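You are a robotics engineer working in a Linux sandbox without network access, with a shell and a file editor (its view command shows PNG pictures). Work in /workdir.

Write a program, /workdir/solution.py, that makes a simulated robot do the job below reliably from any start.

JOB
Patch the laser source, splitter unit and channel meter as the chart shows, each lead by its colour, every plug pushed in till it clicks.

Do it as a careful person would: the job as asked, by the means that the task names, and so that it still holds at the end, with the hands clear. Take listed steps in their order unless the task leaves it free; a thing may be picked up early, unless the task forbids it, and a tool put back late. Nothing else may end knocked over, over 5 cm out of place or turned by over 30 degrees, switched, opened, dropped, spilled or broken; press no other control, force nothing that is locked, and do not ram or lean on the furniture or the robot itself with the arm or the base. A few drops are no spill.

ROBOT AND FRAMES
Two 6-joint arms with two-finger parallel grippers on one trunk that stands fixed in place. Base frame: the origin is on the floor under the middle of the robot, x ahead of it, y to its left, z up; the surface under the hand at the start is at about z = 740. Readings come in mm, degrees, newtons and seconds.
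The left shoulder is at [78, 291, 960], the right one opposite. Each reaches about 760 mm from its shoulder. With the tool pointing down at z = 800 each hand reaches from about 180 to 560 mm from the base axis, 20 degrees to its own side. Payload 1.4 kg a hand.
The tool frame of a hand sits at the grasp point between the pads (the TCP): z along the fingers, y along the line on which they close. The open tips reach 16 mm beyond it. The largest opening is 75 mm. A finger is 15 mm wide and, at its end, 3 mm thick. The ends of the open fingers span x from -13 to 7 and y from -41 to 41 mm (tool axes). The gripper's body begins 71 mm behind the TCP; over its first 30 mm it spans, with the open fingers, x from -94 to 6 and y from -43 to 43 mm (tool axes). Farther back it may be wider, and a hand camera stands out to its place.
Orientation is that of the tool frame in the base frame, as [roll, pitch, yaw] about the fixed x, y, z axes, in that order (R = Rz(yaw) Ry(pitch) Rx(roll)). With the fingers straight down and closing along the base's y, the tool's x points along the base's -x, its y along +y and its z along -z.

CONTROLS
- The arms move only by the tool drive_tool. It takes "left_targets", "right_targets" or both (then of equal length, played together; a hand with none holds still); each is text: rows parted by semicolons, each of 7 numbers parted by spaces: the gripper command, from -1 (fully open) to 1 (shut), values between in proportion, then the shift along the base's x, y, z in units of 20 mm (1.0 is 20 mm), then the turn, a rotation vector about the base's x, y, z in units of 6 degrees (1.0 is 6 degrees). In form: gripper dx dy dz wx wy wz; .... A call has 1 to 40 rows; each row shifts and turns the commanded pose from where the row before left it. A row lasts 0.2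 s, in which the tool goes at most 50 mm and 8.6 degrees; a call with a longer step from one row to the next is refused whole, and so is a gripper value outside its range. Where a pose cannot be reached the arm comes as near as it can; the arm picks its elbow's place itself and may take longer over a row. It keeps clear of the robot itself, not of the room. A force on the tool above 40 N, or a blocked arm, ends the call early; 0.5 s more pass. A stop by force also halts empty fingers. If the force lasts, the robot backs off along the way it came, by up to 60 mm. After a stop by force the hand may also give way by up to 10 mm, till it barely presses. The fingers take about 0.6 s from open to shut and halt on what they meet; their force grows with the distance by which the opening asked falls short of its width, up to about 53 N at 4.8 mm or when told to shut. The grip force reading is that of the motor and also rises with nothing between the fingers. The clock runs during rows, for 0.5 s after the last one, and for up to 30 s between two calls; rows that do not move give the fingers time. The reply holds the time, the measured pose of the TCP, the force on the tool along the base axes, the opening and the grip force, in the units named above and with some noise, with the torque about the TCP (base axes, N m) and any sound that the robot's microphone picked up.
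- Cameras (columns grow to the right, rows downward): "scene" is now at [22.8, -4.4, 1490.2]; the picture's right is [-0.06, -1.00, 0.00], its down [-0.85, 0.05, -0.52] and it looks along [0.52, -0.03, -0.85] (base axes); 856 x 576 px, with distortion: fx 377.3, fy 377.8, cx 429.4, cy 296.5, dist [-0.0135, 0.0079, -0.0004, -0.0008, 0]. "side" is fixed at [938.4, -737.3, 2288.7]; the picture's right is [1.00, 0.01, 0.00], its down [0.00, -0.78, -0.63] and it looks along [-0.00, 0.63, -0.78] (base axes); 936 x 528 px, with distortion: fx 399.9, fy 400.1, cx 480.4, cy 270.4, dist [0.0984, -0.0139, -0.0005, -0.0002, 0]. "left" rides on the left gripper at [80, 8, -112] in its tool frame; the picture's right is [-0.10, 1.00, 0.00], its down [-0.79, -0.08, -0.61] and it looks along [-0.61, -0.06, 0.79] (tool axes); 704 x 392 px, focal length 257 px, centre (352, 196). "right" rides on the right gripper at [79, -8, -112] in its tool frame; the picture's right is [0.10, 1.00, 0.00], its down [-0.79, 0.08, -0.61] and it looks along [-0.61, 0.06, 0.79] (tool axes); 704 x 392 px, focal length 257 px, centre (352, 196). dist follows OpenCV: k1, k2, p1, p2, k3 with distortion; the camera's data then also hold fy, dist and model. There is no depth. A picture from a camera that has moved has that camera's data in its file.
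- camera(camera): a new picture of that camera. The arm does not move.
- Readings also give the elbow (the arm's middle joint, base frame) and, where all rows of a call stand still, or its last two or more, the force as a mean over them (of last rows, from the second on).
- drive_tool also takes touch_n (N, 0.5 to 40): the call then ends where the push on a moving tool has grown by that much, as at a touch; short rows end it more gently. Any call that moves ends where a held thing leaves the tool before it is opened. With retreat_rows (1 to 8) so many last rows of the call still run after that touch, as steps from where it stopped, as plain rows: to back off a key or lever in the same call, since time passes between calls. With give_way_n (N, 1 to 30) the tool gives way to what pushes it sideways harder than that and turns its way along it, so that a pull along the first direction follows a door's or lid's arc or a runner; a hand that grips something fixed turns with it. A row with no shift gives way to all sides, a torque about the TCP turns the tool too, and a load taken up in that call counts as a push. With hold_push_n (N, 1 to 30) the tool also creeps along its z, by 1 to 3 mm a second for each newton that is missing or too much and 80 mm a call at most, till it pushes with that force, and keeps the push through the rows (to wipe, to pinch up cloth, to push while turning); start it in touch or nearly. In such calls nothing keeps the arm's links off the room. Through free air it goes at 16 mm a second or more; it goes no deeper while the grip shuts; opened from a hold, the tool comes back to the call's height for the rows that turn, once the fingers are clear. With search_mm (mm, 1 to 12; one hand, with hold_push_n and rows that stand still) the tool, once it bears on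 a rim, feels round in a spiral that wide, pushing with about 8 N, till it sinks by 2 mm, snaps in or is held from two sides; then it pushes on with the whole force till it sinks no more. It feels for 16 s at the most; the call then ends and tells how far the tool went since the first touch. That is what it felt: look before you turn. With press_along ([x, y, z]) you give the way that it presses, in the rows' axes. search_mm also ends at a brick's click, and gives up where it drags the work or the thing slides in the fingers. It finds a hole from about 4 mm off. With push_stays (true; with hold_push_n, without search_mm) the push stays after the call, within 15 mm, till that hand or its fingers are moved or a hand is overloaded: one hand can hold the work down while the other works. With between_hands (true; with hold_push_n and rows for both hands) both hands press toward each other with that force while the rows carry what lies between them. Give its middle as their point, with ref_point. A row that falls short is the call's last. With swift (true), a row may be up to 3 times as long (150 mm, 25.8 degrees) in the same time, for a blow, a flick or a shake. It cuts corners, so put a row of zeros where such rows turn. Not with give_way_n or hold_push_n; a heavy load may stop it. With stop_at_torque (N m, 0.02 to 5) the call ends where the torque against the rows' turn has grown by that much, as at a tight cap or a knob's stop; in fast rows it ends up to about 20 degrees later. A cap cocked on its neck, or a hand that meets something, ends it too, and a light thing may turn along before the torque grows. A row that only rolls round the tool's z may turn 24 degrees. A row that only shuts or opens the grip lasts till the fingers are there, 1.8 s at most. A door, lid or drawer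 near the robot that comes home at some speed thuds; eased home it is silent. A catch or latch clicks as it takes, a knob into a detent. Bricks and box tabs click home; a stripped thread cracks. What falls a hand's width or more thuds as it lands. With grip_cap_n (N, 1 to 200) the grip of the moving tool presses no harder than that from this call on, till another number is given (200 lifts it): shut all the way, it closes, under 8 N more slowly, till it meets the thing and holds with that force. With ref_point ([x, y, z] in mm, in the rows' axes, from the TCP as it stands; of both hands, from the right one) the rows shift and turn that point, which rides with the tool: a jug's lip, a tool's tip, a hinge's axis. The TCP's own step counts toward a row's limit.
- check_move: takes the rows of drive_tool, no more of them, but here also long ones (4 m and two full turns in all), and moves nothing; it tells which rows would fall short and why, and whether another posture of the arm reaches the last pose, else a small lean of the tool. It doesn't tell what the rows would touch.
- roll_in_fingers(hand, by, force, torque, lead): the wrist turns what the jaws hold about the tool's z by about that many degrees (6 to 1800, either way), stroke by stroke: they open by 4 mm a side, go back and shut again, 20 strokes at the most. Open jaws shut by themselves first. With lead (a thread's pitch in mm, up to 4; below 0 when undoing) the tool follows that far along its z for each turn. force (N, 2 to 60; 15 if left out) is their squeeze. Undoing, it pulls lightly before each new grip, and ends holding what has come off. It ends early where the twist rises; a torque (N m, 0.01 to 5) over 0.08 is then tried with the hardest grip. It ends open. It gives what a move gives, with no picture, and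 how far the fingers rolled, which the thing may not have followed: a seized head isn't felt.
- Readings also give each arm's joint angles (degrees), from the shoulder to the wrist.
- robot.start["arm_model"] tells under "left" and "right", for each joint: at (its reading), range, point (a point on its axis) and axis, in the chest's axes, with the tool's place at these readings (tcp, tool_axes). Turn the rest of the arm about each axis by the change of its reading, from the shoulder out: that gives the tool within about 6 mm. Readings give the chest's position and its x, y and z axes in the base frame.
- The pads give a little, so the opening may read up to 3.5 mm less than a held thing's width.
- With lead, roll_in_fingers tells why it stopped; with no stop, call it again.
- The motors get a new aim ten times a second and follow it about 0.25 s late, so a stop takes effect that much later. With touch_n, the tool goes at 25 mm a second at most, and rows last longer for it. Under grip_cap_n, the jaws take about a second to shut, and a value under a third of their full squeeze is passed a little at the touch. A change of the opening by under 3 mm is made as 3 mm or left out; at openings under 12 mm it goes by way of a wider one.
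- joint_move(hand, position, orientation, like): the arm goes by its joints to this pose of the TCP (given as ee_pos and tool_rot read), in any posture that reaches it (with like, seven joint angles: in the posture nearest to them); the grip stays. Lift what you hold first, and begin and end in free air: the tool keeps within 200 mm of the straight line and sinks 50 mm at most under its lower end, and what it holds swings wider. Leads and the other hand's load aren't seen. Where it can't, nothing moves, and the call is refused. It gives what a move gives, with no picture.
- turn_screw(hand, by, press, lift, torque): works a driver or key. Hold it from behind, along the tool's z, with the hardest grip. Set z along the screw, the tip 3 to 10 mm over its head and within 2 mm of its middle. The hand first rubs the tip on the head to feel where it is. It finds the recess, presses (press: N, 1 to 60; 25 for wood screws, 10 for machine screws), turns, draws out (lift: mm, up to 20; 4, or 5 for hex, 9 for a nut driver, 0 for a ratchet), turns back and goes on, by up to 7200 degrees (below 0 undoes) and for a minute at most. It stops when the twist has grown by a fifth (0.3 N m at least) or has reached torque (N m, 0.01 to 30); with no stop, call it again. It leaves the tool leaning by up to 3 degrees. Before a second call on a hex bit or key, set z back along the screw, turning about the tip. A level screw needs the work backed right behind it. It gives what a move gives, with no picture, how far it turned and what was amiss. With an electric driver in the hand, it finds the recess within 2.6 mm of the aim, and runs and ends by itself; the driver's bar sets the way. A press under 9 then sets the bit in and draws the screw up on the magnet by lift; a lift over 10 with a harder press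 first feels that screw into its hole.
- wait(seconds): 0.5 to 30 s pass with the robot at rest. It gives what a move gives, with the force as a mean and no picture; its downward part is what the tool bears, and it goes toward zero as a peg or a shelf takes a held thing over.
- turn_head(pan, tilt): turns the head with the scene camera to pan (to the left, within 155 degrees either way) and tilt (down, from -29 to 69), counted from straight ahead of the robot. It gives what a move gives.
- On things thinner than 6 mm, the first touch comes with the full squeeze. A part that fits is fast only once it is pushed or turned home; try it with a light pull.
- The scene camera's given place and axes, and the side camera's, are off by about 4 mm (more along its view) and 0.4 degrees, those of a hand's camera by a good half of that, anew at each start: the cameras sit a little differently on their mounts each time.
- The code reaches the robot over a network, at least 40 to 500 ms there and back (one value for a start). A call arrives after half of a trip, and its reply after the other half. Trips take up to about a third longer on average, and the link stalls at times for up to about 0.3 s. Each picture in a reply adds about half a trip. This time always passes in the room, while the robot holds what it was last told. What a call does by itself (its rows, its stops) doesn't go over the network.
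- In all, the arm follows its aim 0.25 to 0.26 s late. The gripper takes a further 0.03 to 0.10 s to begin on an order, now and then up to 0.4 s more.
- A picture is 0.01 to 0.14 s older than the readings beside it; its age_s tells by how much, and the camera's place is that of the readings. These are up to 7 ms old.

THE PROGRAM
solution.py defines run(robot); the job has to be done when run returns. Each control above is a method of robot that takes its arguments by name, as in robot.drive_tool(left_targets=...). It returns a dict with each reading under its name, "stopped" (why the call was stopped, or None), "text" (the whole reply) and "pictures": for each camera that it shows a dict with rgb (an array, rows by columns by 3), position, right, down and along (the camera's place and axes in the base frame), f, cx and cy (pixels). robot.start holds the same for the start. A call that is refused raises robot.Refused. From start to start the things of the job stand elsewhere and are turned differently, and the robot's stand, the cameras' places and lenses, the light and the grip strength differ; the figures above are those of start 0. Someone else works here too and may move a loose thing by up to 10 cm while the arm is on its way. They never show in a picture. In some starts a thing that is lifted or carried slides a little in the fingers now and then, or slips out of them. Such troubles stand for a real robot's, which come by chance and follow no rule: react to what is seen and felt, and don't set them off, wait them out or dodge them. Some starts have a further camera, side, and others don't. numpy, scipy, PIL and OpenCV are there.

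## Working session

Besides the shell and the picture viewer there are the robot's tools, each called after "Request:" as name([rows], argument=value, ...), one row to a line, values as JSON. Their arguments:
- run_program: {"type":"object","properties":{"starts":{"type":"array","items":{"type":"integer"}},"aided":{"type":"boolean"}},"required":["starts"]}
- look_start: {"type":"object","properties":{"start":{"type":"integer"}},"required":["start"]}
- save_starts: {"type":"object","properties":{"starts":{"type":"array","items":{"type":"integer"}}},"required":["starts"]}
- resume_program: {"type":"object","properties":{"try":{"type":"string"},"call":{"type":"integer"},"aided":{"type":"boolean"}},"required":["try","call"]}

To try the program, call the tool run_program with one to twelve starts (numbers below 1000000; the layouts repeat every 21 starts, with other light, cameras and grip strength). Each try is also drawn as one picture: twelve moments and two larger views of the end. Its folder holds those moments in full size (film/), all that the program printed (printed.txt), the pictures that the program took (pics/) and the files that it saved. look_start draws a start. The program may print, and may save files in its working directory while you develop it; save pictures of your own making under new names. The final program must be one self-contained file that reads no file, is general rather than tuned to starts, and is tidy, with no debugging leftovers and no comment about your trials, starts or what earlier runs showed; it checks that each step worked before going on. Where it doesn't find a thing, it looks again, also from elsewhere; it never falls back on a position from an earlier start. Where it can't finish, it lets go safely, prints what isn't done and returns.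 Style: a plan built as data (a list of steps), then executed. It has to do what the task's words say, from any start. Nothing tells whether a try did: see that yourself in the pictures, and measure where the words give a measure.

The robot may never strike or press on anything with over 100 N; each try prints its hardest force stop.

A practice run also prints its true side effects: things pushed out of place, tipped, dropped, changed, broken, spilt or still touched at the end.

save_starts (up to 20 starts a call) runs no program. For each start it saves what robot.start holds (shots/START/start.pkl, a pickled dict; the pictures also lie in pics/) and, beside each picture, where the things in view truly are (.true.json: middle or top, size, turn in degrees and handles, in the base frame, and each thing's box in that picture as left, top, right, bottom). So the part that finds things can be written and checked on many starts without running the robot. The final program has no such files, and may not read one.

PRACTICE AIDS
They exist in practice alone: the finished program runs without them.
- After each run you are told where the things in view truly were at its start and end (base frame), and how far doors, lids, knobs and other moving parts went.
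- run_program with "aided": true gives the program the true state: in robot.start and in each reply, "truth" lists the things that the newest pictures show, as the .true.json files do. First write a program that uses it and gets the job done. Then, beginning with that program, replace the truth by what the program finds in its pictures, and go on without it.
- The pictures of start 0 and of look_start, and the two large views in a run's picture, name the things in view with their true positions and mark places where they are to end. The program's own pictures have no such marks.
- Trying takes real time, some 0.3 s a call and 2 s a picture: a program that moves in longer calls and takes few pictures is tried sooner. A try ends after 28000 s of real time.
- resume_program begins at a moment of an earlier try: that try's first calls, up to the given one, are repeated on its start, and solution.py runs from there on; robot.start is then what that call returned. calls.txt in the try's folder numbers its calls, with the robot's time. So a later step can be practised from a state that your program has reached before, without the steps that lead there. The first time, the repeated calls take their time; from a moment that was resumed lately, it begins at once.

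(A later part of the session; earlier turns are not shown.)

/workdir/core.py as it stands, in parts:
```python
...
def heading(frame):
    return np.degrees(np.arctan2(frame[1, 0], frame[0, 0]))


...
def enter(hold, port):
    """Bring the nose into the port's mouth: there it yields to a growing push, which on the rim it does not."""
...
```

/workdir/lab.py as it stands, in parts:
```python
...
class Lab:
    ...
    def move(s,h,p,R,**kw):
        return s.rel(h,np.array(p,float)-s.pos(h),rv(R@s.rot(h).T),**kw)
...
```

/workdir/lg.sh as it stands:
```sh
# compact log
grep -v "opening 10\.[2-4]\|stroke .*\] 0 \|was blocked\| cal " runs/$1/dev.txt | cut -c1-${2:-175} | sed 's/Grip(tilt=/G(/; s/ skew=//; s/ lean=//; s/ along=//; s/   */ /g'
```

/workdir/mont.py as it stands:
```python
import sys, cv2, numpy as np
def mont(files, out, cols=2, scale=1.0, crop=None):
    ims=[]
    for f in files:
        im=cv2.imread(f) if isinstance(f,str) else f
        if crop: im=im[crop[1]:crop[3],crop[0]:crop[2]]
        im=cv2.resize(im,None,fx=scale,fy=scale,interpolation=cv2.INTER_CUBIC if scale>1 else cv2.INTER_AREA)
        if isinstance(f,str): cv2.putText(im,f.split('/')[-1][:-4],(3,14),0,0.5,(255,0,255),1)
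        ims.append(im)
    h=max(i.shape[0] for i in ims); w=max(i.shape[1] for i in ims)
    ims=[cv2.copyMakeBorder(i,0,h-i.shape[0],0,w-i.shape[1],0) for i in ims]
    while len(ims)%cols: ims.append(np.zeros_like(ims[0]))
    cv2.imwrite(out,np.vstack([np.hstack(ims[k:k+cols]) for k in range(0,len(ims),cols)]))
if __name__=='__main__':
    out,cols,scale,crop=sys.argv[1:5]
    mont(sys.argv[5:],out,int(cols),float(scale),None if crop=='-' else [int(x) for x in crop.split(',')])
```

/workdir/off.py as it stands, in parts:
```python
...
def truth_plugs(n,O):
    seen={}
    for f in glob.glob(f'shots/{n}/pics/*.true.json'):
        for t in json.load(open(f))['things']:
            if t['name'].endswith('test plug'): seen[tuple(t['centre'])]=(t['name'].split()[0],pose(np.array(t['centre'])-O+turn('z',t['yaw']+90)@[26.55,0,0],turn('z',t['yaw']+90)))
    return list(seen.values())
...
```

View /workdir/v/a.png

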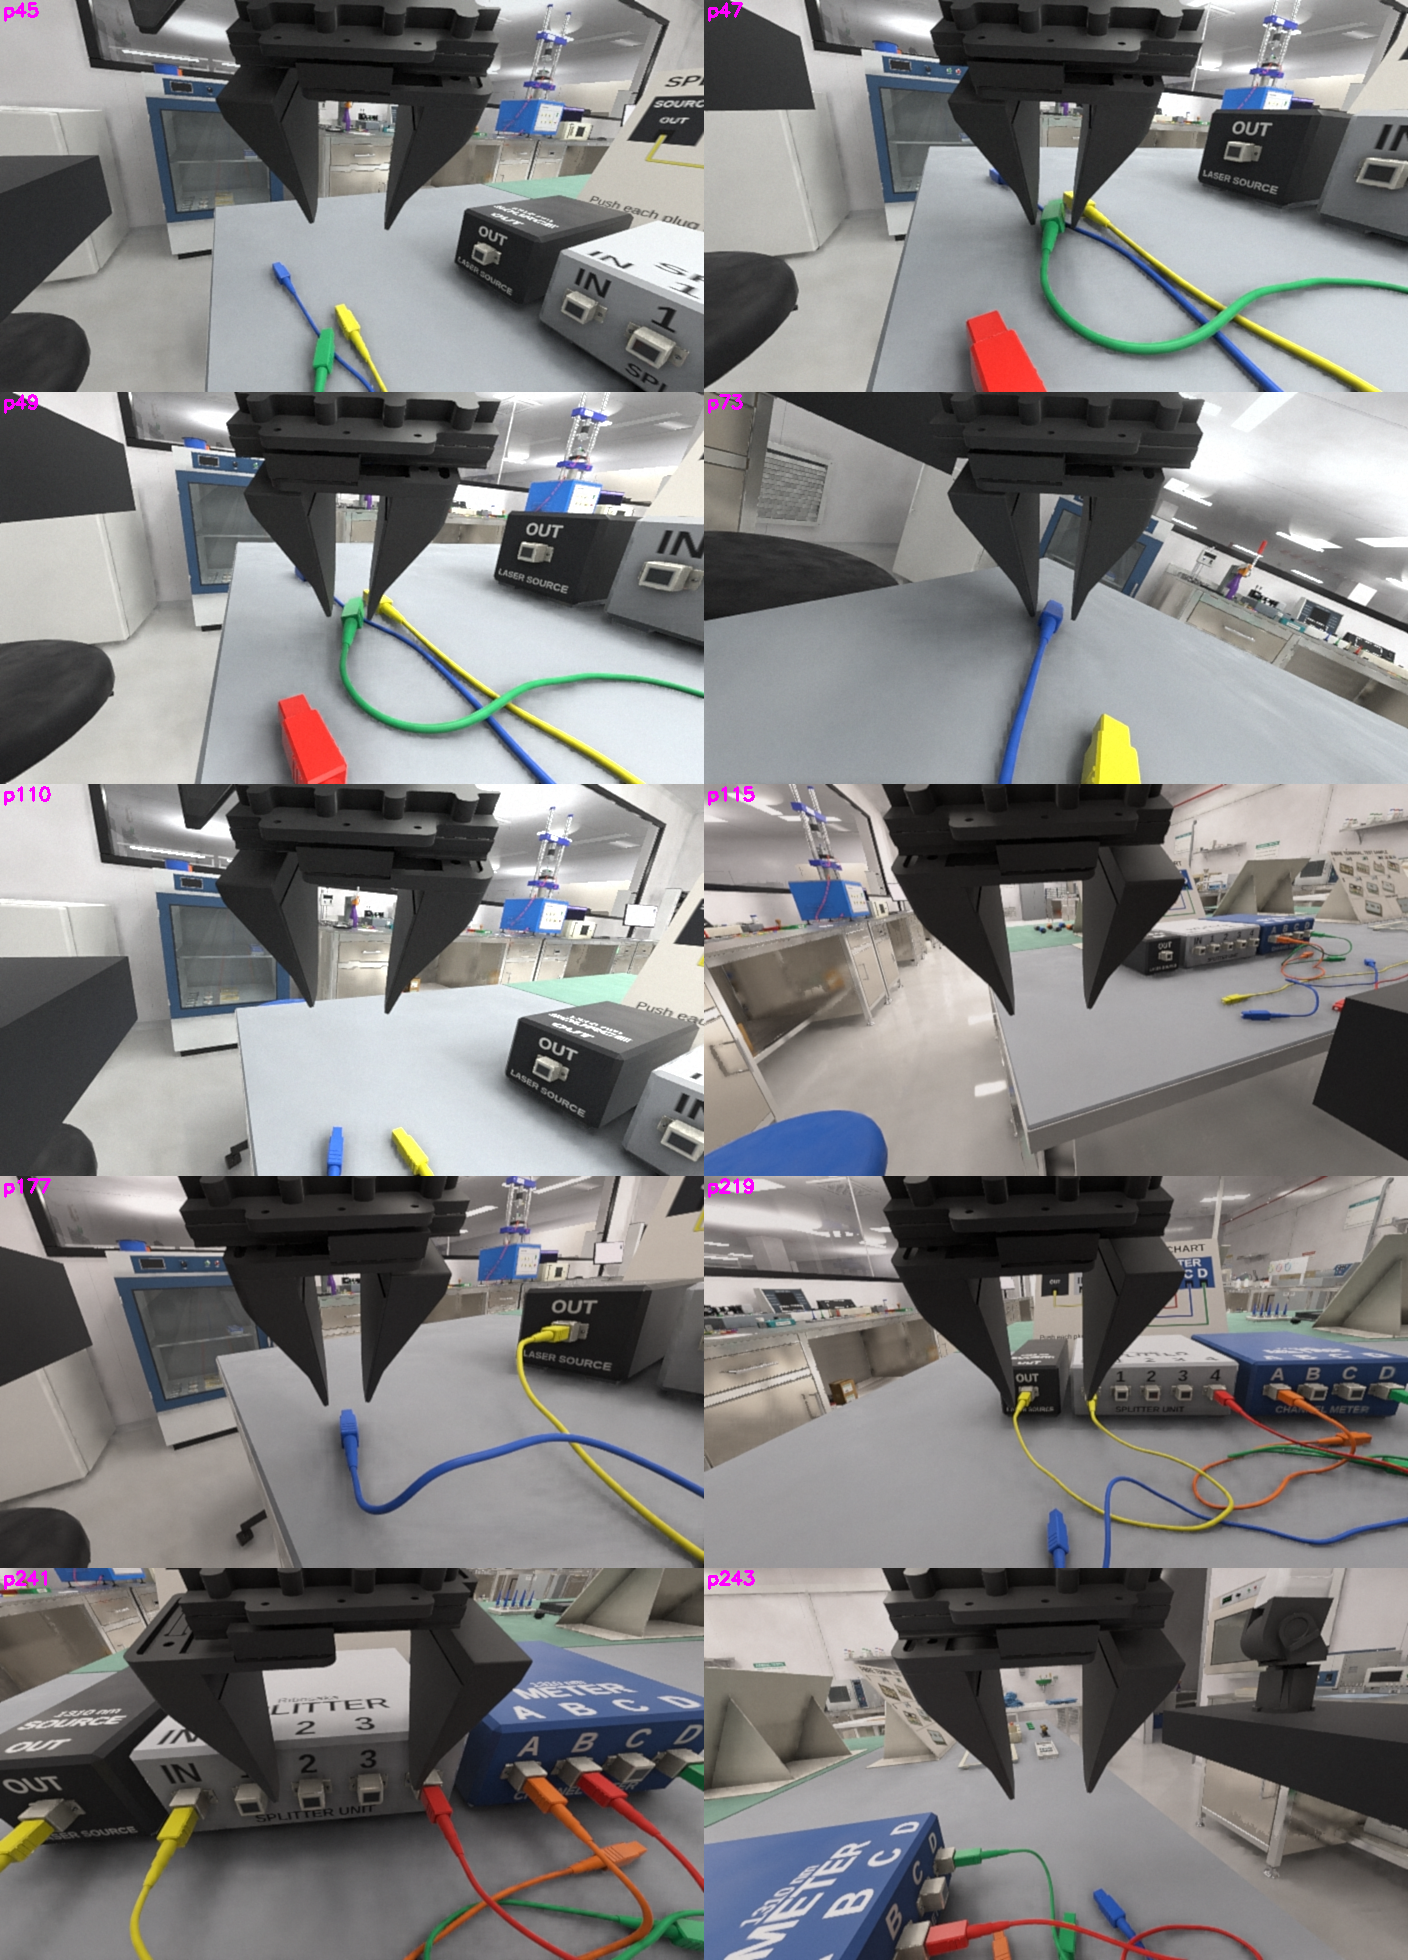

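```bash
cd /workdir
cat > t_lay.py <<'E'
from off import *
for n in range(21):
    P=truth_plugs(n,np.array([0,0,740.]))
    print(n,' | '.join(c[0]+' '+' '.join(f'{p[0,3]:.0f},{p[1,3]:.0f},{heading(p):.0f}' for k,p in sorted(P,key=lambda e:-e[1][1,3]) if k==c) for c in ('green','orange','blue','yellow','red')))
E
python3 t_lay.py; python3 - <<'E'
import cv2,numpy as np
ims=[cv2.resize(cv2.imread(f'/workdir/shots/{n}/pics/000_scene.png'),None,fx=.42,fy=.42,interpolation=cv2.INTER_AREA) for n in range(21)]
h=max(i.shape[0] for i in ims); w=max(i.shape[1] for i in ims)
out=np.zeros((h*6,w*4,3),np.uint8)
for n,i in enumerate(ims):
    cv2.putText(i,str(n),(3,16),0,0.6,(255,0,255),2); out[n//4*h:n//4*h+i.shape[0],n%4*w:n%4*w+i.shape[1]]=i
cv2.imwrite('/workdir/v/a.png',out); print(out.shape)
E
```

```text
0 g 503,361,81 423,-141,-94 | o 380,353,102 487,-147,-80 | b 321,346,97 381,-157,-90 | y 360,258,89 350,-252,-91 | r 283,152,97 348,-353,-83
1 g 494,219,89 423,-275,-96 | o 428,337,97 493,-167,-86 | b 317,354,99 396,-149,-81 | y 356,336,90 359,-173,-90 | r 313,217,91 324,-294,-89
2 g 483,192,87 460,-318,-93 | o 458,362,90 452,-148,-93 | b 362,296,90 360,-216,-90 | y 382,390,92 401,-120,-88 | r 320,206,91 327,-305,-89
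3 g 407,235,88 387,-273,-92 | o 417,314,88 401,-189,-90 | b 406,143,96 476,-361,-81 | y 361,264,88 345,-247,-92 | r 283,243,93 312,-268,-87
4 g 465,502,86 426,-5,-92 | o 366,419,95 412,-88,-85 | b 423,288,91 450,-220,-87 | y 297,423,84 242,-84,-96 | r 265,251,104 389,-244,-76
5 g 525,380,86 487,-127,-95 | o 497,208,95 496,-302,-92 | b 423,184,67 418,-317,-85 | y 387,364,84 336,-143,-96 | r 289,194,91 300,-317,-89
6 g 445,185,86 412,-323,-94 | o 348,352,100 437,-151,-80 | b 287,281,91 294,-223,-93 | y 299,188,85 264,-316,-94 | r 248,244,88 233,-267,-92
7 g 384,383,101 480,-117,-81 | o 513,187,86 479,-321,-94 | b 306,394,101 399,-105,-82 | y 461,342,79 343,-152,-101 | r 286,296,89 280,-215,-91
8 g 414,411,90 417,-100,-90 | o 445,325,91 453,-186,-90 | b 505,207,80 416,-296,-100 | y 363,338,88 344,-173,-92 | r 336,156,85 292,-351,-95
9 g 363,388,89 358,-123,-91 | o 410,220,85 370,-288,-95 | b 342,296,87 325,-215,-92 | y 289,352,84 235,-154,-96 | r 284,156,97 343,-350,-83
10 g 384,395,112 434,-104,-86 | o 458,301,81 383,-193,-96 | b 439,142,93 490,-365,-84 | y 309,204,82 241,-301,-98 | r 240,174,99 318,-329,-81
11 g 510,385,79 414,-116,-101 | o 510,218,91 522,-293,-89 | b 393,254,87 300,-224,-139 | y 313,375,95 355,-132,-85 | r 281,170,102 391,-327,-81
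12 g 474,442,90 474,-69,-90 | o 467,242,85 427,-266,-95 | b 445,437,84 395,-70,-96 | y 365,469,87 336,-41,-93 | r 292,248,96 347,-259,-84
13 g 498,396,90 499,-115,-90 | o 470,285,92 487,-226,-88 | b 378,286,89 372,-225,-91 | y 388,409,91 397,-102,-89 | r 303,252,92 320,-259,-88
14 g 464,434,77 317,-51,-124 | o 445,209,87 419,-301,-93 | b 335,261,95 378,-247,-85 | y 276,264,90 290,-229,-88 | r 345,411,80 260,-91,-98
15 g 387,296,109 420,-208,-90 | o 494,262,91 502,-249,-89 | b 373,191,92 394,-320,-88 | y 333,340,93 359,-170,-87 | r 410,394,100 493,-108,-81
16 g 434,300,77 403,-208,-93 | o 470,229,92 487,-282,-88 | b 412,433,97 491,-70,-83 | y 374,396,89 366,-115,-91 | r 297,367,91 303,-144,-89
17 g 492,512,80 402,10,-98 | o 527,443,85 480,-64,-95 | b 386,280,99 472,-222,-80 | y 322,509,94 355,1,-86 | r 280,307,97 338,-199,-83
18 g 436,341,89 431,-170,-90 | o 401,252,97 461,-254,-83 | b 332,276,88 331,-234,-90 | y 346,353,85 311,-155,-94 | r 282,194,91 293,-317,-89
19 g 423,480,96 479,-26,-84 | o 461,276,97 519,-230,-83 | b 385,322,85 342,-185,-95 | y 301,429,95 343,-78,-85 | r 325,331,85 278,-176,-95
20 g 402,283,91 410,-228,-89 | o 511,207,93 533,-303,-85 | b 364,252,92 380,-259,-88 | y 316,315,93 342,-195,-87 | r 299,184,93 323,-326,-87
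(1452, 1440, 3)
```

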